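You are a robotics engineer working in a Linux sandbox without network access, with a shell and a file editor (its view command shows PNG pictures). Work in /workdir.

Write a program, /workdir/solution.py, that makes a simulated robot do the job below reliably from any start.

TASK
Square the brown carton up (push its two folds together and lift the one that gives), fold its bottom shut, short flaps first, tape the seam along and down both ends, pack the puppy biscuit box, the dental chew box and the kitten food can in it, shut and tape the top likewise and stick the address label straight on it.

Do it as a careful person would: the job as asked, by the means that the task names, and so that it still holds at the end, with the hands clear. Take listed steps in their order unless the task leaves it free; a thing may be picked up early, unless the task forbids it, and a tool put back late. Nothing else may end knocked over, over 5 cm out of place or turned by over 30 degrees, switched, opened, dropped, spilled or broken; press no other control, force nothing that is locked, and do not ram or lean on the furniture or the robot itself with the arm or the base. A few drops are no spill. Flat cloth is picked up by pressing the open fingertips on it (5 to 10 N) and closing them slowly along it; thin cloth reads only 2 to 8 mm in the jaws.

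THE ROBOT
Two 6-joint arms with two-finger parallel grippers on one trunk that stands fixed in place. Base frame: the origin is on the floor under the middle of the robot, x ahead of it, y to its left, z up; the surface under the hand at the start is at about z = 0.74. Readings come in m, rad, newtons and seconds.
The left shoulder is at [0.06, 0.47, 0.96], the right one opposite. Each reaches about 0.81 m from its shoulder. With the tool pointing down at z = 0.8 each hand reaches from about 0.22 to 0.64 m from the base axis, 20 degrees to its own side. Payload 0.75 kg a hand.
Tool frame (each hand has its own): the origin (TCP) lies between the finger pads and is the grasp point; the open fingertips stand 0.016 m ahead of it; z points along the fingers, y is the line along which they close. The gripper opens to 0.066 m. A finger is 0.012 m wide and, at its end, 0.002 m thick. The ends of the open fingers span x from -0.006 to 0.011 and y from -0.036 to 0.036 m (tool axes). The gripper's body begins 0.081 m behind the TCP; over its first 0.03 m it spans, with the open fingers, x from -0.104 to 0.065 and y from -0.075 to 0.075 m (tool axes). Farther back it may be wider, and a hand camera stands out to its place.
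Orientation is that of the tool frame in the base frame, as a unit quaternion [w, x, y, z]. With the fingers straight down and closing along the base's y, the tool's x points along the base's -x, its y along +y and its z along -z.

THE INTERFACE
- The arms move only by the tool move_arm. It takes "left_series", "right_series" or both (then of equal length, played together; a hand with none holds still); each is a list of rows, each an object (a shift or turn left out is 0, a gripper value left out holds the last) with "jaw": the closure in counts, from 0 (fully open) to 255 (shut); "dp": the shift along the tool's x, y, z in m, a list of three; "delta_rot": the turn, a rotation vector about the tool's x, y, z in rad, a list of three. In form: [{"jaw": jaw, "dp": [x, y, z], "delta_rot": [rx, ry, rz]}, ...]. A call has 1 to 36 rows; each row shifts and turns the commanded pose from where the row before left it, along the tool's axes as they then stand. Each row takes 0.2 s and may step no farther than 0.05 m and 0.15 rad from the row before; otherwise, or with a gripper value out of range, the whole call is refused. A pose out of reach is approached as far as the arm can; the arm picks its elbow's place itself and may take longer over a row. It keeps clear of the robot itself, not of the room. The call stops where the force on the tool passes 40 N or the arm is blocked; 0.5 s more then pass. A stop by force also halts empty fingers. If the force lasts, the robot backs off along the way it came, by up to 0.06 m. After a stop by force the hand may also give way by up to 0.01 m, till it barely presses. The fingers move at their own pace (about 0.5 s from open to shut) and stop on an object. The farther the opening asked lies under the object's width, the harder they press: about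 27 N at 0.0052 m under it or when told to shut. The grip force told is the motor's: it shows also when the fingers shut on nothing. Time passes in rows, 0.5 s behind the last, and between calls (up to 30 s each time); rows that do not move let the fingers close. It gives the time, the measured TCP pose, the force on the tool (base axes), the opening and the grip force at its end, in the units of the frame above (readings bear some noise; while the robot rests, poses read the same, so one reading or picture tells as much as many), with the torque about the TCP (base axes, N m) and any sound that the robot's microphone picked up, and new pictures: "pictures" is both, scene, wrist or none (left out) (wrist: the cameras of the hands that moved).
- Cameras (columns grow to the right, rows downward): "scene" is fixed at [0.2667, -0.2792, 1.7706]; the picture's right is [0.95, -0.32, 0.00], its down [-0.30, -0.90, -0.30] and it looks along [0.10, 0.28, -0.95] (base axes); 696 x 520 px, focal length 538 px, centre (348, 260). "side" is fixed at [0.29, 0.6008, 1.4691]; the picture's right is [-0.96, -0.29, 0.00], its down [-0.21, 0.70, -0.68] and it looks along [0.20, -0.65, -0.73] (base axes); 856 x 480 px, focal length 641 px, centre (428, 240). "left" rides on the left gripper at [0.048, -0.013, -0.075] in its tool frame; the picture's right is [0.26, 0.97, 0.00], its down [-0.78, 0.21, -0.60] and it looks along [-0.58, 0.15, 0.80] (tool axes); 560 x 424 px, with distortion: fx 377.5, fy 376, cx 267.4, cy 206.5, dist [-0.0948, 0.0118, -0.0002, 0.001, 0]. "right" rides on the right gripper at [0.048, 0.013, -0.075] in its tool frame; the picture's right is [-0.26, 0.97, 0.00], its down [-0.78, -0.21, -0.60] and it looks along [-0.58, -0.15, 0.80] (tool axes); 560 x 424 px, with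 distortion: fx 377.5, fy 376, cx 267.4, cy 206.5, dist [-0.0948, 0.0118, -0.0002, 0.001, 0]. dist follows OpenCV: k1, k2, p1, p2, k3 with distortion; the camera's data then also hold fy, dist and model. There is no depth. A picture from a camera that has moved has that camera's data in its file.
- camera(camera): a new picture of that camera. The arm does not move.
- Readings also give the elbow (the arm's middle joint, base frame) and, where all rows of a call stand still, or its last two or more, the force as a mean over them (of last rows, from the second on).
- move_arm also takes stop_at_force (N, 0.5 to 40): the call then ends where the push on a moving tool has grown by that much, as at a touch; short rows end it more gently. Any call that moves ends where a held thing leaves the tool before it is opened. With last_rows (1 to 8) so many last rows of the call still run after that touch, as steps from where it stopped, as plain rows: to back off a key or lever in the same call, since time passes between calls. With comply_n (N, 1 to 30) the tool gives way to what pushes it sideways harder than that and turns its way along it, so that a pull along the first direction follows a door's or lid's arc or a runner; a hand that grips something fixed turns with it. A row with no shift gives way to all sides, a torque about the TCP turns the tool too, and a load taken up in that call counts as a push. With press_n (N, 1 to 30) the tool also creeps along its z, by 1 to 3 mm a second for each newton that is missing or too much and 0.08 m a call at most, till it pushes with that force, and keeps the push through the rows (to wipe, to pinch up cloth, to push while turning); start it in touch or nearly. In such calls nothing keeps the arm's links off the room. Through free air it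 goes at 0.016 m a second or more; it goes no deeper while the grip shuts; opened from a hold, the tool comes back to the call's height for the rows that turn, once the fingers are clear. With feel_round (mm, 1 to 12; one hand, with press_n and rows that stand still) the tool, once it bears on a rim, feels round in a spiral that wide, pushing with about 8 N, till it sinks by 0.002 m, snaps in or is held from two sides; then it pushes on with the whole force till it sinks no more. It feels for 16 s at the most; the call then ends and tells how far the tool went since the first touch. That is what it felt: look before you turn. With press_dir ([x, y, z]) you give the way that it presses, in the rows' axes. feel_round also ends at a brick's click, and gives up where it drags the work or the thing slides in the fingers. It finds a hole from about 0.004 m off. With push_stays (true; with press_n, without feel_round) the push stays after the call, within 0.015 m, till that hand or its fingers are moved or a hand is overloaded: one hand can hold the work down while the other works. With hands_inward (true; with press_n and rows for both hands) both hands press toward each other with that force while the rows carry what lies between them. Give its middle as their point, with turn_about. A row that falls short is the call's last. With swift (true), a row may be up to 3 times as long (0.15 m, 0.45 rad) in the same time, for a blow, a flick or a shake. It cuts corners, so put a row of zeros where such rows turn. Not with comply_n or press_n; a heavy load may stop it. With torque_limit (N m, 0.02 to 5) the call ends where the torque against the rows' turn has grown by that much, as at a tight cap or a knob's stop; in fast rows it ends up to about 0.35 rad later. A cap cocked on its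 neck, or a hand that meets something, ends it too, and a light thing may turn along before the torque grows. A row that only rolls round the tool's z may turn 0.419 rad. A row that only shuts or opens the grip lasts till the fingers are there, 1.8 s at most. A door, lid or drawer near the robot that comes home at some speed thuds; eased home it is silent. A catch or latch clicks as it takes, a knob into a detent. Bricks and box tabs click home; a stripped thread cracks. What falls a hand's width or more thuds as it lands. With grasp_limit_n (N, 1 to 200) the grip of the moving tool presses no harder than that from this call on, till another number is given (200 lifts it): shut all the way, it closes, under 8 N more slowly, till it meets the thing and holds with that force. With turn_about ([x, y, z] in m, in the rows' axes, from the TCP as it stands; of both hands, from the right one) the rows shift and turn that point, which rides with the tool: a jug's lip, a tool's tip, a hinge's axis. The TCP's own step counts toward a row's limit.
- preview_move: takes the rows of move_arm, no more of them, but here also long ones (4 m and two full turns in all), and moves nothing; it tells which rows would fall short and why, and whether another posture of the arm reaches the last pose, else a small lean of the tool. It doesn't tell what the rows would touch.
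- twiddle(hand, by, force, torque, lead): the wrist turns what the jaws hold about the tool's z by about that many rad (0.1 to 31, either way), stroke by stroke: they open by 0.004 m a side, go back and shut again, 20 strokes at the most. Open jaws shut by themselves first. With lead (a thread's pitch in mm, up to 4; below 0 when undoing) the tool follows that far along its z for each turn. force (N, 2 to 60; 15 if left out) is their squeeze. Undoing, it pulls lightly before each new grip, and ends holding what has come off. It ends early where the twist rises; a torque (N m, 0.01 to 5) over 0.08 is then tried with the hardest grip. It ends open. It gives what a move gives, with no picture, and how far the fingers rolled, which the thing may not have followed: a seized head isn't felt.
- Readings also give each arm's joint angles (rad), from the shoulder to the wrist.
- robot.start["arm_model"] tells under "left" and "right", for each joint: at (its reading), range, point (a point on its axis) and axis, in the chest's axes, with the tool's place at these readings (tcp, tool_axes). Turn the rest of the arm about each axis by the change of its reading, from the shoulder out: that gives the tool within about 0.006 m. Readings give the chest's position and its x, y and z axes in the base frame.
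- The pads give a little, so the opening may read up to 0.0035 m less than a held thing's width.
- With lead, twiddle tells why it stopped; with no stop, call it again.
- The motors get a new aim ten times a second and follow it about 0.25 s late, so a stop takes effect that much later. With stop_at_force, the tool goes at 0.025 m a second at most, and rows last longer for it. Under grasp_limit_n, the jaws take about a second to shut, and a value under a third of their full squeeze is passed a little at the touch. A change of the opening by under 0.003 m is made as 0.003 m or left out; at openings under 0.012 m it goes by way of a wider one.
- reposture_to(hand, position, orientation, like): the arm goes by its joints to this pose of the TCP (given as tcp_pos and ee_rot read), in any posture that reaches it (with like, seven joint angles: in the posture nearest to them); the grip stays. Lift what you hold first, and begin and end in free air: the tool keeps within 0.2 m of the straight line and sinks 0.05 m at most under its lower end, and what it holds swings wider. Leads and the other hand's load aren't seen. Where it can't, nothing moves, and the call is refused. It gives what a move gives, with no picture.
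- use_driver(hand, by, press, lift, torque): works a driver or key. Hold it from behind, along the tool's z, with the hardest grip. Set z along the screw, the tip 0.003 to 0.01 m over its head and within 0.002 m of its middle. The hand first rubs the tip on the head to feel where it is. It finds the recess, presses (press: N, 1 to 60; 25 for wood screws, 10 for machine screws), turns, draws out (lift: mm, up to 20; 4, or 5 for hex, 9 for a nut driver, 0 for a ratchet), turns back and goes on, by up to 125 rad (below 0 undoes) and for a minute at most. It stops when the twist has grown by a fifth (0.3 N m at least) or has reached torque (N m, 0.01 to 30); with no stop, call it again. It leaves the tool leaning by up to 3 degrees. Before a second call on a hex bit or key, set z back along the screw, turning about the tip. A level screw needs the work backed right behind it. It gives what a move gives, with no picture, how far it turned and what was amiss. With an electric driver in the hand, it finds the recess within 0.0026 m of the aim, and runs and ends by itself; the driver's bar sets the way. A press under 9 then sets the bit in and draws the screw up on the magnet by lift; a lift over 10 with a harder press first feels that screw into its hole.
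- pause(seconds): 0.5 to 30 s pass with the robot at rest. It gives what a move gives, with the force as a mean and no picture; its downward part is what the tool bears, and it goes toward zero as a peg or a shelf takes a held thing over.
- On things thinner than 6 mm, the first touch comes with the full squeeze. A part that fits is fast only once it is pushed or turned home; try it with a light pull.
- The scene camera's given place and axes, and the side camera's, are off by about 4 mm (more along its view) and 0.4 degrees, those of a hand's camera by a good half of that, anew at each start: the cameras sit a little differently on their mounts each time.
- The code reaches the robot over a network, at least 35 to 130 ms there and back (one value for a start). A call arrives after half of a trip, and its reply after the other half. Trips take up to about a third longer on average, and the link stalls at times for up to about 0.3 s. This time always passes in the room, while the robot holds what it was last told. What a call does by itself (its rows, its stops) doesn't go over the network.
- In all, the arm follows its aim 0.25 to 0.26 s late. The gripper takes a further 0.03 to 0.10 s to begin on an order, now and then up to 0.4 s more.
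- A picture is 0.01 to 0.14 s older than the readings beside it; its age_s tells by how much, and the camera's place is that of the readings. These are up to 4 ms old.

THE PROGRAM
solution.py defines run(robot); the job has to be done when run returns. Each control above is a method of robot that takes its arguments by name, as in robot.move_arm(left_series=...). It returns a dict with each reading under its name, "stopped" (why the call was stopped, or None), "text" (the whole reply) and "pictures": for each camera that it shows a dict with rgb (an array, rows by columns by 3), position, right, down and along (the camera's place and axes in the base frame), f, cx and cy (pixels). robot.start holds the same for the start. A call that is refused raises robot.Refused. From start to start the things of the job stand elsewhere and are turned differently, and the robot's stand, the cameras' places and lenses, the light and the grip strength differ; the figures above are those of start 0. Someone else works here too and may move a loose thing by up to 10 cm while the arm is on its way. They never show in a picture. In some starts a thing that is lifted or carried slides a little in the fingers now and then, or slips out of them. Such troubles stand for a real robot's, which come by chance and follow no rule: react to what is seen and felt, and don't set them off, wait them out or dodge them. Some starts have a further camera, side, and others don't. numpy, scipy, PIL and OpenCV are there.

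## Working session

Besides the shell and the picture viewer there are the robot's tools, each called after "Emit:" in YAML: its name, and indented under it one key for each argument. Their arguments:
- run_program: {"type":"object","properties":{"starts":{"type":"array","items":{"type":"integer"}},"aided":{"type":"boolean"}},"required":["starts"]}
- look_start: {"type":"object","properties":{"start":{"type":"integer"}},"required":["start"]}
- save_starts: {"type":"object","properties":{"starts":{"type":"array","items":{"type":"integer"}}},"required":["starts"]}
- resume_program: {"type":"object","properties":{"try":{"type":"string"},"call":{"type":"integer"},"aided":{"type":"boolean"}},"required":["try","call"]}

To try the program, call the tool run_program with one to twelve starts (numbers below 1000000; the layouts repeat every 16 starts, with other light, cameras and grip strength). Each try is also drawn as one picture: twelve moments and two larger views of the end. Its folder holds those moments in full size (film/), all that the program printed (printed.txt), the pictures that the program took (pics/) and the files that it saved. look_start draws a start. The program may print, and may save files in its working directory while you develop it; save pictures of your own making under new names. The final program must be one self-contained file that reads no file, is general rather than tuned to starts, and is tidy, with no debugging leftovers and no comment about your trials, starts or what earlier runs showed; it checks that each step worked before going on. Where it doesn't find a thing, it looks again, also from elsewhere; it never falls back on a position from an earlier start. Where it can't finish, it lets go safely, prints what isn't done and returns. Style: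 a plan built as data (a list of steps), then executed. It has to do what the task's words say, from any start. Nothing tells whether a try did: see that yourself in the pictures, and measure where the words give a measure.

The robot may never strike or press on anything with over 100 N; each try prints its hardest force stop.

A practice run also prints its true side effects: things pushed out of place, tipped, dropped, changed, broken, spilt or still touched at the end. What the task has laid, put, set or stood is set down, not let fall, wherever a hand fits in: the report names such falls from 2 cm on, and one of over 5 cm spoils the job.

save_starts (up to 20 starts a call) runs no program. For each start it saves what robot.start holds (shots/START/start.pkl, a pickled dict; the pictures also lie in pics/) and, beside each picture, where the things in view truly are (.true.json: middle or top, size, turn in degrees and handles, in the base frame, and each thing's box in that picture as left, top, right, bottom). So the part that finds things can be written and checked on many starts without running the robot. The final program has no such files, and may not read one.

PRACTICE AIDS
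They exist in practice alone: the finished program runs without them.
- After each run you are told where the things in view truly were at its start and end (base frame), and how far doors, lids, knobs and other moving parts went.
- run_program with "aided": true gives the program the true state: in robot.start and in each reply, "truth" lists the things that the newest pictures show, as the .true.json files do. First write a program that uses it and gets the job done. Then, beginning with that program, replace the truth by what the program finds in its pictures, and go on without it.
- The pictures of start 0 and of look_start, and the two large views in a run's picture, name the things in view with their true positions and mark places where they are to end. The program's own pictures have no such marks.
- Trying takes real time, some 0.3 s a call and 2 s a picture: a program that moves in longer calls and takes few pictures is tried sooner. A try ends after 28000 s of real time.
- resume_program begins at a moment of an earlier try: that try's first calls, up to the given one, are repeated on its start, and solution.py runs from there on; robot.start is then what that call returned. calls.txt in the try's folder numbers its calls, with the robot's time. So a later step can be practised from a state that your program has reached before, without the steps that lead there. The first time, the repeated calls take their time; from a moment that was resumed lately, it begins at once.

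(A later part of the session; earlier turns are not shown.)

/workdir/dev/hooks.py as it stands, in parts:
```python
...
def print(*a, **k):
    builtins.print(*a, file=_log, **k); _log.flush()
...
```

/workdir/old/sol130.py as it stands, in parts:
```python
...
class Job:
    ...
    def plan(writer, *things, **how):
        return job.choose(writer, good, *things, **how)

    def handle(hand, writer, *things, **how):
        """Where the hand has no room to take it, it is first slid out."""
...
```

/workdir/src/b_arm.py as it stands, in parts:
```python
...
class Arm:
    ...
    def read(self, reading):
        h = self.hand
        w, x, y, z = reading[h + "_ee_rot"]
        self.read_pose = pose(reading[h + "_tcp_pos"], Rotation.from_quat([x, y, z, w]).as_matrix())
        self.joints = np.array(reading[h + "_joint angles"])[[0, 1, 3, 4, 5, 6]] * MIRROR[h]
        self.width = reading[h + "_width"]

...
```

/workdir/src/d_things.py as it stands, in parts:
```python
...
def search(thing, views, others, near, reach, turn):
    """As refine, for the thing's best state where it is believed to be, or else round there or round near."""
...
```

```bash
cd /workdir && grep -A200 "STEP 5" runs/141_start208/log.txt | cut -c1-200 | head -120
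```

```text
STEP 5 tape the bottom [122] t=296.2
  plan scripts 0.0 
  plan taking_the_gun 0.0 swivel:5
  see[124] tape gun q0.75/1 [382,-540] 5 err[0,1] -0.4 z0.769 t0
   .[125] r[448,-533,788] m[-1,-3,-1] F[0,-1,2] w46 C[335,-223,876] y-27 t90 wall=90 bb=50 fb=51 lb=88 rb=87  
   .[126] r[448,-533,748] m[-1,2,-1] F[-2,0,3] w46 C[335,-223,876] y-27 t90 wall=90 bb=50 fb=51 lb=88 rb=87  
   .[127] r[448,-533,748] m[1,2,0] F[-1,1,3] w22 C[335,-223,876] y-27 t90 wall=90 bb=50 fb=51 lb=88 rb=87  
   .[128] r[448,-533,758] m[-1,2,-2] F[3,-1,-7] w22 C[335,-223,876] y-27 t90 wall=90 bb=50 fb=51 lb=88 rb=87  
   .[129] r[448,-533,788] m[0,3,1] F[1,-2,-8] w22 C[335,-223,876] y-27 t90 wall=90 bb=50 fb=51 lb=88 rb=87  
   g[130] goal[242,-312,-81] m[2,2,3] true[395,-234,-91] off[0,2,0] p0 F[1,0,-6] w22 lm[-3,1,7] 
  plan showing_the_gun 0.0 
  grip[137] [47,0,17] 48.1 sw-0.0 q0.63 err handle[-5,2,5] centre[-4,1,4]
  plan holding_shut 0.0 
   g[139] goal[127,23,265] m[1,3,1] true[118,14,79] off[0,0,0] p0 F[-1,-2,-5] w22 lm[-3,0,0] 
   g[140] goal[127,23,265] m[1,3,1] true[117,17,79] off[0,0,0] p0 F[-2,-1,-6] w22 lm[4,3,-2] 
  see[142] brown carton q0.83/1 [377,-147] [-27,90,90,90,90,90] err[1,-2,1] 0.1 | C[335,-223,876] y-27 t90 wall=90 bb=90 fb=90 lb=90 rb=90 
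  plan taping 0.0 
   g[144] goal[151,0,-45] m[2,0,-2] true[153,-5,-55] off[0,0,0] p0 F[0,1,-3] w22 lm[4,3,-2] 
   g[145] goal[139,0,-45] m[-7,0,3] true[138,-6,-51] off[-1,0,2] p6 F[10,3,-3] w22 lm[3,3,-2] rip
   g[146] goal[139,0,-10] m[-15,3,0] true[139,0,-21] off[-7,0,2] p7 F[0,-4,-7] w23 lm[4,3,-2] rip, rip
   g[147] goal[111,-1,22] m[-6,-1,4] true[107,1,21] off[-7,0,2] p0 F[4,4,-2] w22 lm[4,3,-2] 
   g[148] goal[88,-1,12] m[1,-3,3] true[89,-5,10] off[-3,1,-1] p8 F[3,2,6] w22 lm[4,2,-2] rip, rip
   g[149] goal[54,-1,12] m[0,-2,3] true[54,-2,10] off[-4,3,3] p8 F[2,2,4] w22 lm[4,2,-2] rip
   g[150] goal[21,-1,12] m[0,0,3] true[21,-1,10] off[-4,4,3] p8 F[2,3,4] w22 lm[4,2,-2] rip
   g[151] goal[-12,-1,12] m[1,0,2] true[-13,-2,10] off[-4,4,3] p8 F[1,2,4] w22 lm[4,2,-2] rip
   g[152] goal[-11,-5,12] m[-3,1,3] true[-14,-4,9] off[-4,4,2] p8 F[1,3,5] w22 lm[2,2,-1] 
   g[154] goal[-10,-1,12] m[-3,1,3] true[-12,-2,10] off[-4,4,2] p8 F[0,1,4] w22 lm[-4,1,2] 
   g[155] goal[-50,-2,12] m[7,3,3] true[-40,-1,10] off[-4,4,2] p8 F[2,-2,8] w22 lm[-4,2,0] rip, rip
   g[156] goal[-90,-3,12] m[-4,4,3] true[-89,-4,11] off[-9,2,3] p8 F[2,-3,4] w22 lm[-4,2,0] rip
   g[158] goal[-144,-5,-18] m[-7,-1,1] true[-145,-14,-22] off[-7,-1,3] p0 F[3,-3,-3] w22 lm[-4,2,1] rip
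   g[159] goal[-132,-4,-18] m[-2,-1,6] true[-132,-15,-22] off[-2,0,2] p7 F[-10,1,-5] w22 lm[-3,3,1] 
   g[160] goal[-144,-4,-24] m[-1,-1,3] true[-143,-13,-29] off[-2,0,2] p0 F[3,-3,-3] w22 lm[-3,3,1] 
   g[161] goal[-134,-3,-24] m[1,-1,5] true[-132,-17,-32] off[-1,1,0] p9 F[-12,3,-5] w22 lm[-1,4,1] 
   g[162] goal[-146,-2,-30] m[-2,0,0] true[-148,-12,-43] off[-1,1,0] p0 F[4,-3,-3] w22 lm[-2,4,1] 
   g[163] goal[-136,-4,-30] m[5,-2,5] true[-133,-16,-40] off[1,1,0] p10 F[-11,3,-4] w23 lm[-1,4,1] 
   g[165] goal[-240,0,35] m[0,4,-1] true[-254,2,26] off[1,1,0] p0 F[3,-4,-7] w23 lm[-2,1,5] snap
  plan laying_the_gun_down 0.0 swivel:5
   .[170] r[624,-536,795] m[-2,-2,-1] F[2,0,-3] w22 C[338,-216,876] y-25 t90 wall=90 bb=90 fb=90 lb=90 rb=90  
   .[171] r[441,-535,760] m[0,-1,0] F[-2,1,0] w22 C[338,-216,876] y-25 t90 wall=90 bb=90 fb=90 lb=90 rb=90  
   .[172] r[441,-535,748] m[-2,-2,0] F[-5,1,7] w22 C[338,-216,876] y-25 t90 wall=90 bb=90 fb=90 lb=90 rb=90  
   .[173] r[441,-535,748] m[-2,-3,-1] F[-1,1,2] w46 C[338,-216,876] y-25 t90 wall=90 bb=90 fb=90 lb=90 rb=90  
   .[174] r[441,-535,878] m[-2,-3,-2] F[-1,1,-2] w66 C[338,-216,876] y-25 t90 wall=90 bb=90 fb=90 lb=90 rb=90  
  see[175] tape gun q0.79/1 [375,-547] 8 err[0,1] -0.6 z0.769 t0
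  see[180] brown carton q0.64/1 [376,-137] [-25,90,90,90,90,90] err[0,0,1] -0.1 | C[338,-216,876] y-25 t90 wall=90 bb=90 fb=90 lb=90 rb=90 
  CHECK FAILED
  plan scripts 0.0 
  plan taking_the_gun 0.0 
  see[182] tape gun q0.77/1 [375,-548] 8 err[0,0] -0.7 z0.769 t0
   .[183] r[440,-538,788] m[-2,-2,-1] F[1,0,1] w46 C[338,-216,876] y-25 t90 wall=90 bb=90 fb=90 lb=90 rb=90  
   .[184] r[440,-538,748] m[-1,2,-2] F[-1,0,2] w46 C[338,-216,876] y-25 t90 wall=90 bb=90 fb=90 lb=90 rb=90  
   .[185] r[440,-538,748] m[-1,3,-2] F[-3,1,1] w22 C[338,-216,876] y-25 t90 wall=90 bb=90 fb=90 lb=90 rb=90  
   .[186] r[440,-538,758] m[-1,2,-2] F[2,-1,-7] w22 C[338,-216,876] y-25 t90 wall=90 bb=90 fb=90 lb=90 rb=90  
   .[187] r[440,-538,788] m[1,2,2] F[1,-1,-8] w22 C[338,-216,876] y-25 t90 wall=90 bb=90 fb=90 lb=90 rb=90  
   g[188] goal[229,-336,-81] m[2,3,5] true[388,-265,-85] off[1,2,1] p0 F[1,-1,-6] w22 lm[2,1,2] 
  plan showing_the_gun 0.0 
  grip[195] [46,3,16] 46.8 sw-0.2 q0.60 err handle[-7,4,4] centre[-6,3,4]
  plan holding_shut 0.0 
   g[197] goal[127,24,265] m[1,2,0] true[119,10,78] off[0,0,0] p0 F[-1,-1,-5] w22 lm[0,1,-1] 
   g[198] goal[127,28,265] m[1,3,0] true[117,13,78] off[0,0,0] p0 F[-2,-1,-4] w22 lm[-4,0,-1] 
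  see[200] brown carton q0.66/1 [375,-144] [-25,90,90,90,90,90] err[1,-2,1] -0.1 | C[336,-220,876] y-25 t90 wall=90 bb=90 fb=90 lb=90 rb=90 
  plan taping 0.0 
   g[202] goal[151,-2,-45] m[0,0,-3] true[154,-7,-55] off[0,0,0] p0 F[0,0,-2] w22 lm[-4,0,-1] 
   g[203] goal[139,-2,-45] m[-8,3,3] true[140,-4,-51] off[0,0,2] p7 F[9,3,-3] w22 lm[-4,0,-1] rip
   g[204] goal[139,-2,-11] m[-22,2,0] true[140,-4,-24] off[-8,0,2] p8 F[1,-4,-7] w23 lm[-5,0,-1] rip
   g[205] goal[111,-2,22] m[-9,0,5] true[108,0,22] off[-8,0,2] p0 F[3,4,-2] w22 lm[-4,0,-1] 
   g[206] goal[88,-2,12] m[1,-4,1] true[91,-7,9] off[-2,0,-1] p8 F[3,2,6] w22 lm[-4,0,-2] rip, rip
   g[207] goal[55,-2,12] m[1,-2,1] true[56,-4,10] off[-3,3,1] p8 F[2,3,3] w22 lm[-4,0,-2] rip
   g[208] goal[21,-2,12] m[2,0,2] true[23,-2,10] off[-3,4,1] p8 F[2,3,5] w22 lm[-4,0,-2] rip
   g[209] goal[-12,-2,12] m[-2,1,1] true[-14,-1,9] off[-4,4,2] p8 F[2,2,5] w22 lm[-4,0,-2] rip
   g[210] goal[-12,-5,12] m[-4,0,1] true[-12,-7,10] off[-3,3,1] p8 F[0,0,4] w22 lm[-1,2,0] 
   g[212] goal[-13,-1,12] m[-3,-2,2] true[-14,-2,10] off[-3,3,1] p8 F[-1,0,4] w22 lm[-3,-1,2] 
   g[213] goal[-53,-4,12] m[0,1,3] true[-53,-4,10] off[-3,3,1] p8 F[1,1,5] w22 lm[-2,3,1] rip, rip
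   g[214] goal[-92,-6,12] m[1,4,2] true[-83,-7,11] off[-4,2,3] p8 F[2,-2,2] w22 lm[-2,3,1] rip, rip
   g[216] goal[-146,-7,-18] m[-6,0,-1] true[-146,-15,-22] off[-4,0,2] p0 F[2,-2,-3] w22 lm[-3,3,1] rip
   g[217] goal[-137,-6,-18] m[1,-2,5] true[-132,-18,-19] off[0,0,2] p9 F[-12,2,-5] w22 lm[-1,4,1] 
   g[218] goal[-148,-7,-24] m[-1,0,1] true[-148,-17,-32] off[0,0,2] p0 F[3,-1,-3] w22 lm[-1,4,1] 
   g[219] goal[-139,-4,-24] m[5,-3,4] true[-133,-17,-29] off[1,0,1] p10 F[-11,2,-6] w22 lm[1,5,1] 
   g[220] goal[-151,-3,-30] m[0,0,0] true[-150,-14,-39] off[1,0,1] p0 F[2,-2,-2] w22 lm[1,5,1] 
   g[221] goal[-142,-4,-30] m[10,-5,6] true[-134,-24,-36] off[1,0,1] p12 F[-11,3,-5] w23 lm[2,5,2] 
   g[223] goal[-247,5,35] m[-1,1,-1] true[-257,5,27] off[1,0,1] p0 F[2,-5,-7] w22 lm[-3,1,5] snap
  plan laying_the_gun_down 0.0 swivel:5
   .[227] r[625,-539,800] m[-4,0,-3] F[1,0,-2] w22 C[349,-213,876] y-21 t90 wall=90 bb=90 fb=90 lb=90 rb=90  
   .[228] r[440,-535,760] m[-4,-2,-1] F[-3,0,0] w22 C[349,-213,876] y-21 t90 wall=90 bb=90 fb=90 lb=90 rb=90  
   .[229] r[440,-535,748] m[-5,-2,-2] F[-3,1,4] w22 C[349,-213,876] y-21 t90 wall=90 bb=90 fb=90 lb=90 rb=90  
   .[230] r[440,-535,748] m[-4,-3,-1] F[-1,0,1] w46 C[349,-213,876] y-21 t90 wall=90 bb=90 fb=90 lb=90 rb=90  
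   .[231] r[440,-535,878] m[-4,-3,0] F[0,-1,-2] w66 C[349,-213,876] y-21 t90 wall=90 bb=90 fb=90 lb=90 rb=90  
  see[232] tape gun q0.78/1 [372,-548] 8 err[0,1] 0.1 z0.769 t0
  see[237] brown carton q0.63/1 [381,-132] [-21,90,90,90,90,90] err[1,0,1] 0.1 | C[349,-213,876] y-21 t90 wall=90 bb=90 fb=90 lb=90 rb=90 
  CHECK FAILED
  plan scripts 0.0 
  plan taking_the_gun 0.0 
  see[239] tape gun q0.77/1 [372,-548] 8 err[0,1] 0.2 z0.769 t0
   .[240] r[437,-538,788] m[-4,-1,-2] F[1,1,1] w46 C[349,-213,876] y-21 t90 wall=90 bb=90 fb=90 lb=90 rb=90  
   .[241] r[437,-538,748] m[-2,0,0] F[-2,0,3] w46 C[349,-213,876] y-21 t90 wall=90 bb=90 fb=90 lb=90 rb=90  
   .[242] r[437,-538,748] m[-2,0,0] F[-3,0,1] w22 C[349,-213,876] y-21 t90 wall=90 bb=90 fb=90 lb=90 rb=90  
   .[243] r[437,-538,758] m[-1,0,-1] F[1,0,-7] w22 C[349,-213,876] y-21 t90 wall=90 bb=90 fb=90 lb=90 rb=90  
   .[244] r[437,-538,788] m[0,2,1] F[1,0,-7] w22 C[349,-213,876] y-21 t90 wall=90 bb=90 fb=90 lb=90 rb=90  
   g[245] goal[199,-359,-81] m[2,0,3] true[365,-301,-86] off[3,2,1] p0 F[0,-1,-6] w22 lm[-2,3,3] 
  plan showing_the_gun 0.0 
  grip[252] [46,0,19] 46.5 sw0.9 q0.64 err handle[-3,4,8] centre[-5,3,7]
  plan holding_shut 0.0 
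   g[254] goal[127,24,265] m[1,1,-1] true[118,12,75] off[0,0,0] p0 F[-3,-4,-7] w22 lm[-2,0,-1] 
   g[255] goal[127,28,265] m[1,1,-1] true[118,16,76] off[0,0,0] p0 F[-4,-3,-7] w22 lm[-2,1,-1] 
  see[257] brown carton q0.66/1 [381,-138] [-21,90,90,90,90,90] err[1,-2,1] 0.3 | C[348,-217,876] y-21 t90 wall=90 bb=90 fb=90 lb=90 rb=90 
  plan taping 0.0 
   g[259] goal[151,-1,-45] m[2,-3,-5] true[154,-5,-59] off[0,0,0] p0 F[0,1,-3] w22 lm[-3,1,-2] 
   g[260] goal[139,-1,-45] m[-14,3,4] true[141,-2,-56] off[-2,2,3] p8 F[10,3,-3] w22 lm[-4,0,-2] rip
   g[261] goal[139,-1,-10] m[-26,4,1] true[139,0,-27] off[-14,2,3] p9 F[2,-4,-7] w23 lm[-3,1,-2] rip
   g[262] goal[110,-1,22] m[-16,1,6] true[103,1,20] off[-14,2,3] p0 F[4,4,-2] w22 lm[-4,0,-2] 
   g[263] goal[87,-1,12] m[2,-3,4] true[96,-5,10] off[-3,2,-1] p8 F[4,3,7] w22 lm[-2,1,-2] rip, rip
   g[264] goal[54,-2,12] m[-2,-3,3] true[57,-3,10] off[-4,3,4] p8 F[3,2,5] w22 lm[-2,1,-2] rip
   g[265] goal[20,-2,12] m[1,2,4] true[26,0,10] off[-3,5,3] p8 F[3,2,4] w22 lm[-2,1,-2] rip
   g[266] goal[-13,-2,12] m[2,1,4] true[-8,-3,10] off[-3,4,4] p8 F[2,3,5] w22 lm[-2,1,-2] rip
   g[267] goal[-13,-6,12] m[-4,1,4] true[-13,-6,10] off[-5,3,4] p8 F[3,4,6] w22 lm[-1,2,-1] 
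   g[269] goal[-13,-2,12] m[-3,0,4] true[-14,-5,9] off[-5,3,4] p8 F[0,2,5] w22 lm[-4,0,1] 
   g[270] goal[-53,-4,12] m[-2,0,5] true[-55,-7,10] off[-5,3,4] p8 F[2,3,5] w22 lm[-4,2,1] rip
   g[271] goal[-93,-5,12] m[4,1,2] true[-77,-11,11] off[-4,3,5] p8 F[1,0,8] w23 lm[-3,2,2] rip, rip
   g[273] goal[-146,-6,-18] m[-8,2,-2] true[-146,-10,-23] off[-7,3,2] p0 F[3,-2,-3] w22 lm[-3,3,1] rip
   g[274] goal[-135,-4,-18] m[-1,-1,6] true[-131,-14,-23] off[-1,1,3] p10 F[-12,3,-5] w22 lm[-2,3,1] 
   g[275] goal[-147,-4,-24] m[-3,0,-1] true[-145,-14,-35] off[-1,1,3] p0 F[2,0,-4] w22 lm[-2,3,1] 
```

```bash
cd /workdir && cat dev/tails.py; python3 dev/tails.py '141_*'
```

```text
exec(open('/workdir/dev/off.py').read())
import re, glob
rows=[]; ims=[]
for run in sorted(sum([glob.glob('/workdir/runs/'+g) for g in sys.argv[1:]],[])):
    try: L=open(run+'/log.txt').read().split('\n')
    except: continue
    st=0; near=[]
    for l in L:
        m=re.match(r'STEP (\d+)',l)
        if m: step=int(m[1])
        m=re.search(r'g\[\d+\] goal\[-13[5-7],.*true\[(.*?)\]',l)
        if m: near=m[1]+' goal '+re.search(r'goal\[(.*?)\]',l)[1]+' m '+re.search(r' m\[(.*?)\]',l)[1]
        if 'snap' in l: st=1
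        m=re.search(r'see\[(\d+)\] brown carton q',l)
        if m and st and 'NOT' not in l:
            st=0
            try: d=pickle.load(open(run+f'/look{m[1]}.pkl','rb'))
            except: continue
            V=[view_of(v) for v in d['views']]; c=Carton(); c.__dict__.update(d['state']['things'][0]); K=c.frame
            def best(P,face):
                out=None
                for v in V:
                    px=v.project(apply(K,P.reshape(-1,3))).reshape(*P.shape[:2],2)
                    ok=sample(v.clear,px)>0; s=unit(v.T[:3,3]-apply(K,P.mean((0,1))))@K[:3,:3]@face
                    sc=ok.mean()**3*s
                    if out is None or sc>out[0]: out=(sc,sample(v.rgb,px)*ok[...,None])
                return out[1]
            ys=np.arange(-0.07,0.07,0.002)
            top=best(np.array([[(x,y,c.top) for y in ys] for x in np.arange(-0.12,0.12,0.002)]),Z)
            ends=[best(np.array([[(s*(LONG/2+BOARD),y,c.top-z) for y in ys] for z in np.arange(0,0.07,0.002)]),s*X) for s in (-1,1)]
            im=np.vstack([ends[0][::-1],top,ends[1]])[...,::-1].astype(np.uint8).copy()
            im[35-13,:4]=255; im[155+12,:4]=255; im[::4,35]=0
            im=cv2.resize(im,None,fx=1.6,fy=1.6); cv2.putText(im,run.split('/')[-1].replace('_start','.')+f':{step}',(2,150),0,0.42,(255,255,255),1)
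            ims.append(im); print(run.split('/')[-1],step,near,np.round(np.degrees(c.state[4:])))
n=13
ims+=[0*ims[0]]*(-len(ims)%n)
cv2.imwrite('/workdir/v/m.png',np.vstack([np.hstack([np.pad(i,((2,2),(2,2),(0,0))) for i in ims[k:k+n]]) for k in range(0,len(ims),n)]))
141_start201 5 [] [90. 90. 90. 90.]
141_start201 12 [] [90. 90. 90. 90.]
141_start202 5 -131,-2,-14 goal -135,0,-18 m -4,1,2 [90. 90. 90. 90.]
141_start202 12 -131,-2,-14 goal -135,0,-18 m -4,1,2 [90. 91. 90. 89.]
141_start204 5 [] [90. 90. 90. 90.]
141_start204 12 [] [90. 90. 90. 90.]
141_start205 5 [] [90. 90. 90. 90.]
141_start205 12 [] [90. 90. 90. 90.]
141_start206 5 [] [90. 90. 90. 90.]
141_start206 12 [] [90. 90. 90. 90.]
141_start208 5 -133,-16,-40 goal -136,-4,-30 m 5,-2,5 [90. 90. 90. 90.]
141_start208 5 -132,-18,-19 goal -137,-6,-18 m 1,-2,5 [90. 90. 90. 90.]
141_start208 5 -131,-14,-23 goal -135,-4,-18 m -1,-1,6 [90. 90. 90. 90.]
141_start210 5 [] [90. 90. 90. 90.]
141_start210 12 [] [90. 90. 90. 90.]
141_start211 5 [] [90. 90. 90. 90.]
141_start211 12 [] [90. 90. 90. 90.]
141_start211 12 [] [90. 90. 90. 90.]
141_start211 12 [] [90. 90. 90. 90.]
141_start212 5 [] [90. 90. 90. 90.]
141_start212 12 -132,-1,-18 goal -135,-2,-18 m 7,-1,5 [90. 90. 90. 90.]
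141_start213 5 [] [90. 90. 90. 90.]
141_start213 12 [] [90. 90. 90. 90.]
141_start214 5 [] [90. 90. 90. 90.]
141_start214 12 [] [90. 90. 90. 90.]
141_start215 5 [] [90. 90. 90. 90.]
141_start215 12 [] [90. 90. 90. 90.]
```

View /workdir/v/m.png

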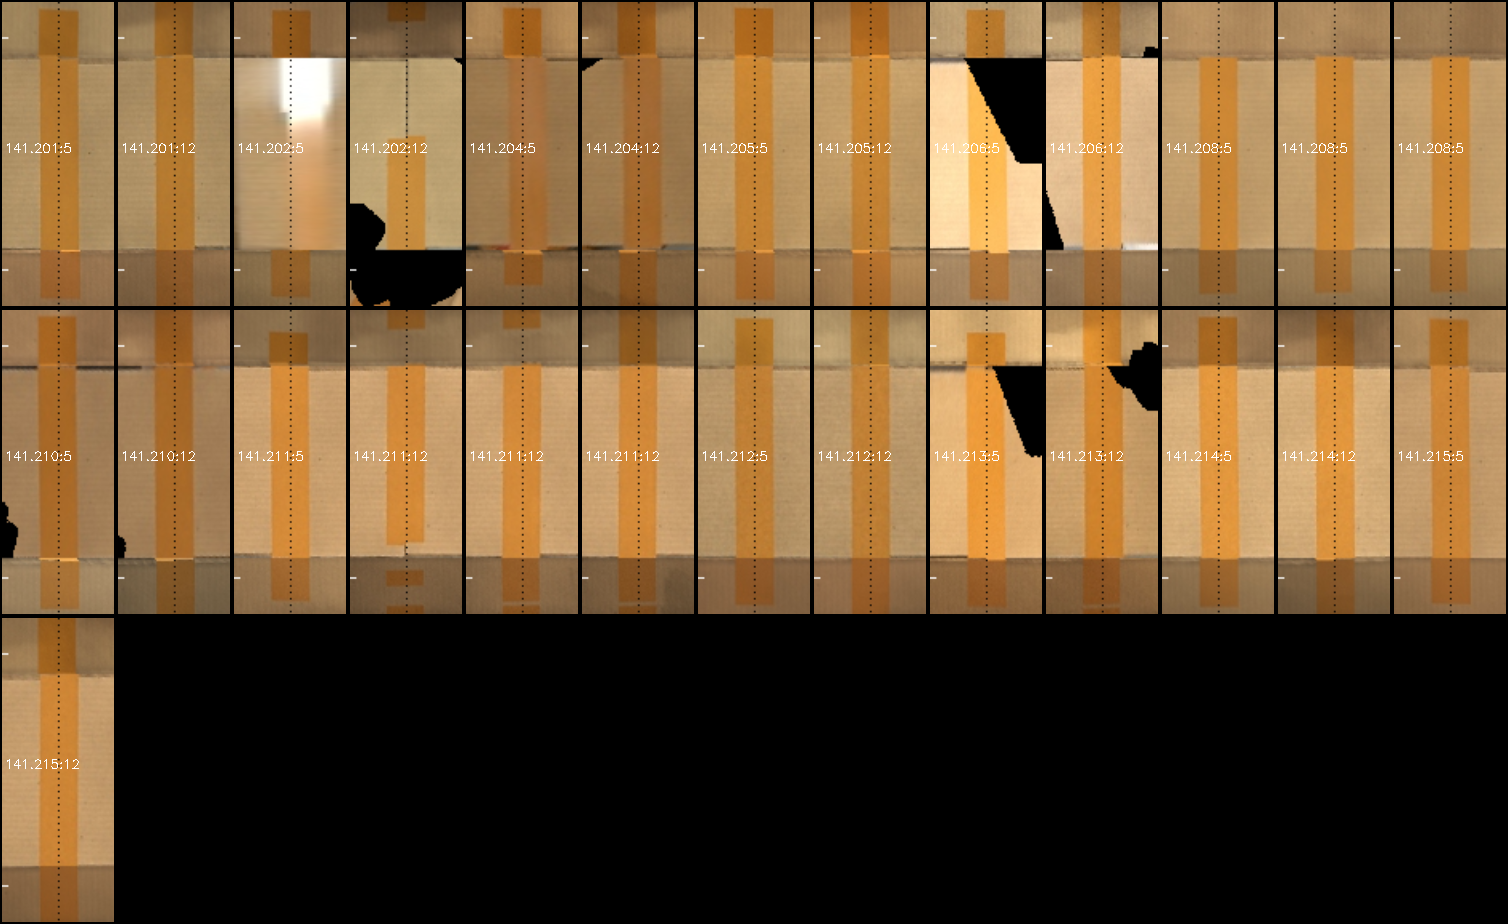

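```bash
cd /workdir && cat > dev/near.py <<'EOF'
import re,glob,sys
for run in sorted(sum([glob.glob('/workdir/runs/'+g) for g in sys.argv[1:]],[])):
    L=open(run+'/log.txt').read().split('\n'); prev=None
    for i,l in enumerate(L):
        m=re.match(r'STEP (\d+)',l)
        if m: step=int(m[1])
        if 'plan taping' in l: plan=l[13:].strip()
        if l.startswith('  grip'): grip=re.search(r'\] (\[.*?\] \S+ sw\S+)',l)[1]+' '+re.search(r'handle(\S+) centre(\S+)',l).expand(r'\1\2')
        m=re.search(r'g\[\d+\] goal\[(-1[34]\d),(-?\d+),(-[123]\d)\] m\[(.*?)\] true\[(.*?)\] off\[(.*?)\] p([1-9]\d?) F(\S+) w\d+ lm\S+ ?(.*)',l)
        if m: print(run.split('/')[-1].replace('_start','.')+f':{step}',f'g[{m[1]},{m[2]},{m[3]}] m[{m[4]}] t[{m[5]}] p{m[7]} F{m[8]}','RIP' if 'rip' in m[9] else '---', '| next', 'RIP' if 'rip' in L[i+1] else '', grip, plan[:40])
EOF
python3 dev/near.py '141_*' '136_*' | cut -c1-190
```

```text
136.1:5 g[-134,4,-14] m[2,-2,1] t[-131,-5,-18] p8 F[-9,3,-6] RIP | next RIP [56,2,20] 49.8 sw1.1 [6,6,-1][3,7,-2] 0.0
136.1:12 g[-138,3,-14] m[10,-2,3] t[-134,-2,-22] p8 F[-6,1,-5] RIP | next RIP [54,3,22] 49.1 sw0.1 [4,9,-2][1,8,-3] 0.3 last_lead:62 rise:0.09 change:0.015
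136.1:12 g[-138,7,-14] m[11,-2,4] t[-133,-1,-26] p9 F[-6,3,-6] RIP | next RIP [54,2,22] 49.8 sw0.1 [4,8,-2][3,8,-3] 0.2 last_lead:62 rise:0.09 change:0.015
136.100:5 g[-134,-1,-14] m[-2,-2,4] t[-131,-6,-13] p8 F[-11,3,-5] RIP | next RIP [59,3,16] 42.9 sw1.0 [-2,-2,5][-4,-1,4] 0.0
136.100:12 g[-134,-1,-14] m[1,-2,4] t[-132,-7,-19] p8 F[-9,2,-6] RIP | next RIP [55,2,17] 48.4 sw0.3 [-2,-2,4][-3,-2,4] 0.3 last_lead:62 rise:0.09 change:0.06
136.102:5 g[-130,1,-14] m[3,0,4] t[-130,-4,-12] p8 F[-8,2,-6] RIP | next RIP [50,1,20] 47.1 sw1.0 [6,5,4][4,6,4] 0.0
136.102:12 g[-135,3,-14] m[3,-2,3] t[-133,0,-11] p8 F[-10,2,-5] RIP | next RIP [50,4,19] 47.6 sw0.9 [4,6,5][3,5,5] 0.3 last_lead:62 rise:0.09 change:0.045
136.106:5 g[-130,-4,-14] m[-4,0,2] t[-127,-4,-9] p7 F[-9,2,-4] RIP | next RIP [57,3,17] 42.4 sw0.4 [-3,-1,5][-5,1,3] 0.0
136.106:12 g[-135,-1,-14] m[-1,0,7] t[-132,-1,-13] p8 F[-10,2,-5] RIP | next RIP [60,1,17] 41.8 sw0.5 [-3,-2,6][-4,-1,5] 0.3 last_lead:62 rise:0.09 change:0.06
136.108:5 g[-134,-4,-14] m[-3,-3,2] t[-130,-3,-18] p8 F[-12,3,-5] RIP | next RIP [63,4,33] 59.2 sw0.6 [-2,-7,0][-5,-5,-1] 0.0
136.108:12 g[-140,-5,-14] m[4,-3,3] t[-133,-4,-21] p7 F[-9,2,-5] RIP | next RIP [62,2,21] 50.0 sw-1.2 [-3,-2,-1][-4,-3,-2] 0.4 last_lead:62 rise:0.09 change:0.06 h
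136.110:12 g[-136,-1,-14] m[8,-3,3] t[-133,-3,-27] p8 F[-8,2,-6] RIP | next RIP [57,2,20] 48.9 sw-0.6 [-3,2,4][-4,0,3] 0.3 last_lead:62 rise:0.09 change:0.06
136.110:12 g[-140,-2,-14] m[10,-3,4] t[-134,-7,-27] p9 F[-8,2,-7] RIP | next RIP [54,2,17] 47.1 sw-0.3 [-3,2,4][-4,1,3] 0.2 last_lead:62 rise:0.09
136.111:5 g[-138,3,-14] m[3,0,5] t[-131,3,-9] p8 F[-10,4,-5] RIP | next RIP [50,3,20] 38.7 sw0.4 [-2,9,0][-3,10,0] 0.0
136.111:12 g[-142,6,-14] m[10,-2,5] t[-133,7,-9] p9 F[-9,3,-6] RIP | next RIP [47,4,20] 39.7 sw0.9 [-2,10,1][-4,11,-1] 0.2 last_lead:62 rise:0.09 change:0.015
136.114:5 g[-140,-2,-14] m[8,-3,1] t[-131,5,-6] p8 F[-7,2,-5] RIP | next RIP [43,3,14] 48.8 sw1.2 [-6,-7,-2][-8,-8,-2] 0.0
136.114:12 g[-143,-5,-14] m[11,-2,-1] t[-133,12,-12] p7 F[-8,4,-6] RIP | next RIP [41,3,18] 49.4 sw1.5 [-3,-5,-3][-7,-5,-4] 0.3 last_lead:66 rise:0.09 change:0.045
136.34:5 g[-140,-4,-14] m[11,-4,3] t[-130,4,-3] p8 F[-7,2,-5] RIP | next  [46,3,17] 43.6 sw1.2 [-6,-7,-2][-7,-6,-3] 0.0
136.34:5 g[-140,-5,-14] m[10,-2,4] t[-130,9,-1] p9 F[-11,2,-6] RIP | next RIP [46,5,18] 43.7 sw1.0 [-6,-2,-1][-9,-5,-1] 0.0
136.40:5 g[-131,4,-14] m[6,1,10] t[-124,8,6] p8 F[-9,3,-3] RIP | next  [53,3,19] 43.3 sw1.1 [-2,-2,0][-5,-2,-1] 0.0
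136.40:5 g[-132,4,-20] m[3,0,4] t[-130,6,-8] p9 F[-13,3,-6] RIP | next RIP [53,3,19] 43.3 sw1.1 [-2,-2,0][-5,-2,-1] 0.0
136.40:12 g[-139,-2,-14] m[-1,0,6] t[-133,-1,-6] p8 F[-10,3,-6] RIP | next RIP [53,3,17] 47.0 sw0.0 [-2,2,1][-4,0,1] 0.3 last_lead:62 rise:0.09 change:0.045
136.43:5 g[-130,7,-14] m[8,-3,0] t[-129,6,-12] p8 F[-9,4,-5] RIP | next RIP [50,1,15] 47.9 sw0.2 [8,2,-2][6,0,-2] 0.0
136.43:12 g[-132,2,-14] m[6,-2,3] t[-132,5,-17] p8 F[-8,3,-5] RIP | next RIP [51,1,14] 48.4 sw-0.4 [7,1,-2][7,-1,-2] 0.3 last_lead:62 rise:0.09 change:0.06
141.201:5 g[-130,1,-18] m[-1,-1,6] t[-130,-8,-26] p8 F[-10,2,-6] RIP | next RIP [54,3,16] 47.9 sw1.1 [0,4,8][-2,4,7] 0.0
141.201:12 g[-134,4,-18] m[7,0,4] t[-134,8,-22] p8 F[-8,3,-5] RIP | next RIP [48,4,14] 43.3 sw2.1 [2,4,6][-1,5,5] 0.3 last_lead:62 rise:0.09 change:0.06
141.202:5 g[-135,0,-18] m[-4,1,2] t[-131,-2,-14] p7 F[-12,2,-5] RIP | next RIP [63,2,16] 40.2 sw0.8 [-2,-1,4][-5,0,3] 0.0
141.204:5 g[-132,-2,-18] m[-1,-1,2] t[-131,-1,-31] p8 F[-11,3,-5] RIP | next RIP [60,1,16] 48.3 sw0.3 [1,-4,1][-3,-3,-1] 0.0 hover:(-0.01, 0.025)
141.204:12 g[-138,-4,-18] m[4,-3,4] t[-134,-3,-33] p7 F[-9,4,-5] RIP | next RIP [62,3,21] 49.0 sw-0.7 [-3,0,1][-6,-2,0] 0.3 last_lead:62 rise:0.09 change:0.06
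141.205:5 g[-138,-2,-18] m[0,-1,6] t[-130,-1,-20] p8 F[-11,4,-5] RIP | next RIP [54,2,20] 43.4 sw0.3 [-4,-1,1][-5,-1,-1] 0.0
141.205:12 g[-140,-3,-18] m[7,0,8] t[-134,-5,-37] p8 F[-8,3,-5] RIP | next RIP [58,1,19] 45.2 sw0.4 [-4,0,3][-5,-2,2] 0.3 last_lead:56 rise:0.09 change:0.03
141.206:5 g[-133,-1,-18] m[2,0,3] t[-131,-8,-19] p8 F[-11,3,-4] RIP | next RIP [56,2,17] 49.1 sw0.1 [-4,0,3][-5,0,2] 0.0
141.206:12 g[-139,-1,-18] m[7,-1,3] t[-134,1,-19] p7 F[-7,3,-5] RIP | next RIP [54,1,17] 42.1 sw0.8 [-1,-1,2][-3,0,2] 0.3 last_lead:56 rise:0.09 change:0.03
141.208:5 g[-132,-4,-18] m[-2,-1,6] t[-132,-15,-22] p7 F[-10,1,-5] --- | next  [47,0,17] 48.1 sw-0.0 [-5,2,5][-4,1,4] 0.0
141.208:5 g[-134,-3,-24] m[1,-1,5] t[-132,-17,-32] p9 F[-12,3,-5] --- | next  [47,0,17] 48.1 sw-0.0 [-5,2,5][-4,1,4] 0.0
141.208:5 g[-136,-4,-30] m[5,-2,5] t[-133,-16,-40] p10 F[-11,3,-4] --- | next  [47,0,17] 48.1 sw-0.0 [-5,2,5][-4,1,4] 0.0
141.208:5 g[-137,-6,-18] m[1,-2,5] t[-132,-18,-19] p9 F[-12,2,-5] --- | next  [46,3,16] 46.8 sw-0.2 [-7,4,4][-6,3,4] 0.0
141.208:5 g[-139,-4,-24] m[5,-3,4] t[-133,-17,-29] p10 F[-11,2,-6] --- | next  [46,3,16] 46.8 sw-0.2 [-7,4,4][-6,3,4] 0.0
141.208:5 g[-142,-4,-30] m[10,-5,6] t[-134,-24,-36] p12 F[-11,3,-5] --- | next  [46,3,16] 46.8 sw-0.2 [-7,4,4][-6,3,4] 0.0
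141.208:5 g[-135,-4,-18] m[-1,-1,6] t[-131,-14,-23] p10 F[-12,3,-5] --- | next  [46,0,19] 46.5 sw0.9 [-3,4,8][-5,3,7] 0.0
141.208:5 g[-142,-2,-24] m[9,-4,6] t[-133,-20,-33] p11 F[-11,4,-6] --- | next  [46,0,19] 46.5 sw0.9 [-3,4,8][-5,3,7] 0.0
141.208:5 g[-143,-2,-30] m[11,-6,5] t[-134,-23,-43] p13 F[-11,3,-5] --- | next  [46,0,19] 46.5 sw0.9 [-3,4,8][-5,3,7] 0.0
141.210:5 g[-140,-2,-18] m[7,-4,1] t[-131,1,-12] p7 F[-9,2,-5] RIP | next RIP [48,1,17] 49.1 sw1.5 [-4,-5,0][-6,-4,-1] 0.0
141.210:12 g[-140,-5,-18] m[5,-2,4] t[-133,2,-13] p8 F[-9,2,-6] RIP | next RIP [52,4,16] 40.2 sw0.8 [-8,-3,0][-9,-2,-1] 0.3 last_lead:62 rise:0.09 change:0.045
141.211:5 g[-139,-2,-18] m[20,-7,2] t[-135,5,-9] p8 F[-2,2,-5] --- | next  [32,3,10] 45.5 sw2.4 [-11,-6,1][-11,-7,1] 0.0
141.211:5 g[-139,-2,-24] m[24,-7,2] t[-131,5,-15] p9 F[-1,3,-6] --- | next  [32,3,10] 45.5 sw2.4 [-11,-6,1][-11,-7,1] 0.0
141.211:5 g[-139,-2,-30] m[26,-9,4] t[-129,2,-19] p10 F[-7,3,-6] RIP | next  [32,3,10] 45.5 sw2.4 [-11,-6,1][-11,-7,1] 0.0
141.211:12 g[-142,-4,-18] m[21,-3,3] t[-133,22,-2] p8 F[-6,4,-6] --- | next  [28,8,7] 44.3 sw2.3 [-13,-4,2][-13,-5,1] 0.3 last_lead:62 rise:0.09 change:0.045
141.211:12 g[-142,-4,-24] m[23,-3,5] t[-133,23,-7] p9 F[-7,3,-6] --- | next  [28,8,7] 44.3 sw2.3 [-13,-4,2][-13,-5,1] 0.3 last_lead:62 rise:0.09 change:0.045
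141.211:12 g[-142,-4,-30] m[25,-4,6] t[-132,20,-15] p10 F[-9,3,-7] --- | next  [28,8,7] 44.3 sw2.3 [-13,-4,2][-13,-5,1] 0.3 last_lead:62 rise:0.09 change:0.045
141.211:12 g[-142,-5,-18] m[20,-3,0] t[-135,19,-8] p9 F[-7,3,-6] --- | next  [30,6,9] 44.4 sw2.5 [-10,-5,3][-10,-5,3] 0.3 last_lead:62 rise:0.09 change:0.045 
141.211:12 g[-142,-5,-24] m[22,-4,5] t[-134,14,-11] p10 F[-8,3,-5] --- | next  [30,6,9] 44.4 sw2.5 [-10,-5,3][-10,-5,3] 0.3 last_lead:62 rise:0.09 change:0.045 
141.211:12 g[-142,-5,-30] m[25,-4,8] t[-134,17,-18] p12 F[-9,3,-6] --- | next  [30,6,9] 44.4 sw2.5 [-10,-5,3][-10,-5,3] 0.3 last_lead:62 rise:0.09 change:0.045 
141.211:12 g[-141,-4,-18] m[20,-2,5] t[-133,19,0] p10 F[-6,1,-5] --- | next  [28,5,9] 44.5 sw2.8 [-10,-5,1][-11,-4,1] 0.3 last_lead:56 rise:0.09 hover:(-0.01,
141.211:12 g[-141,-4,-24] m[23,-6,5] t[-133,17,-12] p11 F[-8,3,-6] --- | next  [28,5,9] 44.5 sw2.8 [-10,-5,1][-11,-4,1] 0.3 last_lead:56 rise:0.09 hover:(-0.01,
141.211:12 g[-141,-3,-30] m[27,-6,7] t[-133,18,-21] p13 F[-9,3,-6] --- | next RIP [28,5,9] 44.5 sw2.8 [-10,-5,1][-11,-4,1] 0.3 last_lead:56 rise:0.09 hover:(-0.01,
141.212:5 g[-132,0,-18] m[0,0,6] t[-131,-4,-13] p8 F[-10,2,-5] RIP | next RIP [53,5,18] 48.1 sw1.6 [-1,1,5][-4,2,3] 0.0
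141.212:12 g[-135,-2,-18] m[7,-1,5] t[-132,-1,-18] p7 F[-8,2,-6] RIP | next RIP [47,2,17] 47.3 sw0.9 [1,-1,2][-1,-1,1] 0.3 last_lead:62 rise:0.09 change:0.03
141.213:12 g[-133,2,-18] m[5,-1,5] t[-134,-1,-26] p7 F[-8,1,-7] RIP | next RIP [57,2,19] 40.9 sw-0.2 [3,7,2][0,6,1] 0.3 last_lead:56 rise:0.09 change:0.045
141.214:5 g[-133,4,-18] m[6,-1,4] t[-130,-2,-15] p8 F[-9,3,-6] RIP | next RIP [51,2,24] 38.6 sw0.4 [5,10,5][4,9,4] 0.0
141.214:12 g[-131,5,-18] m[2,0,6] t[-133,2,-16] p7 F[-9,3,-5] RIP | next RIP [53,2,21] 39.0 sw0.7 [5,7,6][4,8,5] 0.4 last_lead:56 rise:0.09 change:0.045
141.215:5 g[-138,-1,-18] m[-2,0,3] t[-131,4,-9] p8 F[-11,3,-6] RIP | next RIP [61,5,19] 40.3 sw1.1 [-7,4,7][-9,5,5] 0.0
141.215:12 g[-140,-2,-18] m[-1,0,5] t[-134,2,-19] p8 F[-9,2,-5] RIP | next RIP [64,2,20] 40.6 sw1.1 [-4,2,6][-7,4,5] 0.4 last_lead:56 rise:0.09 change:0.06
```

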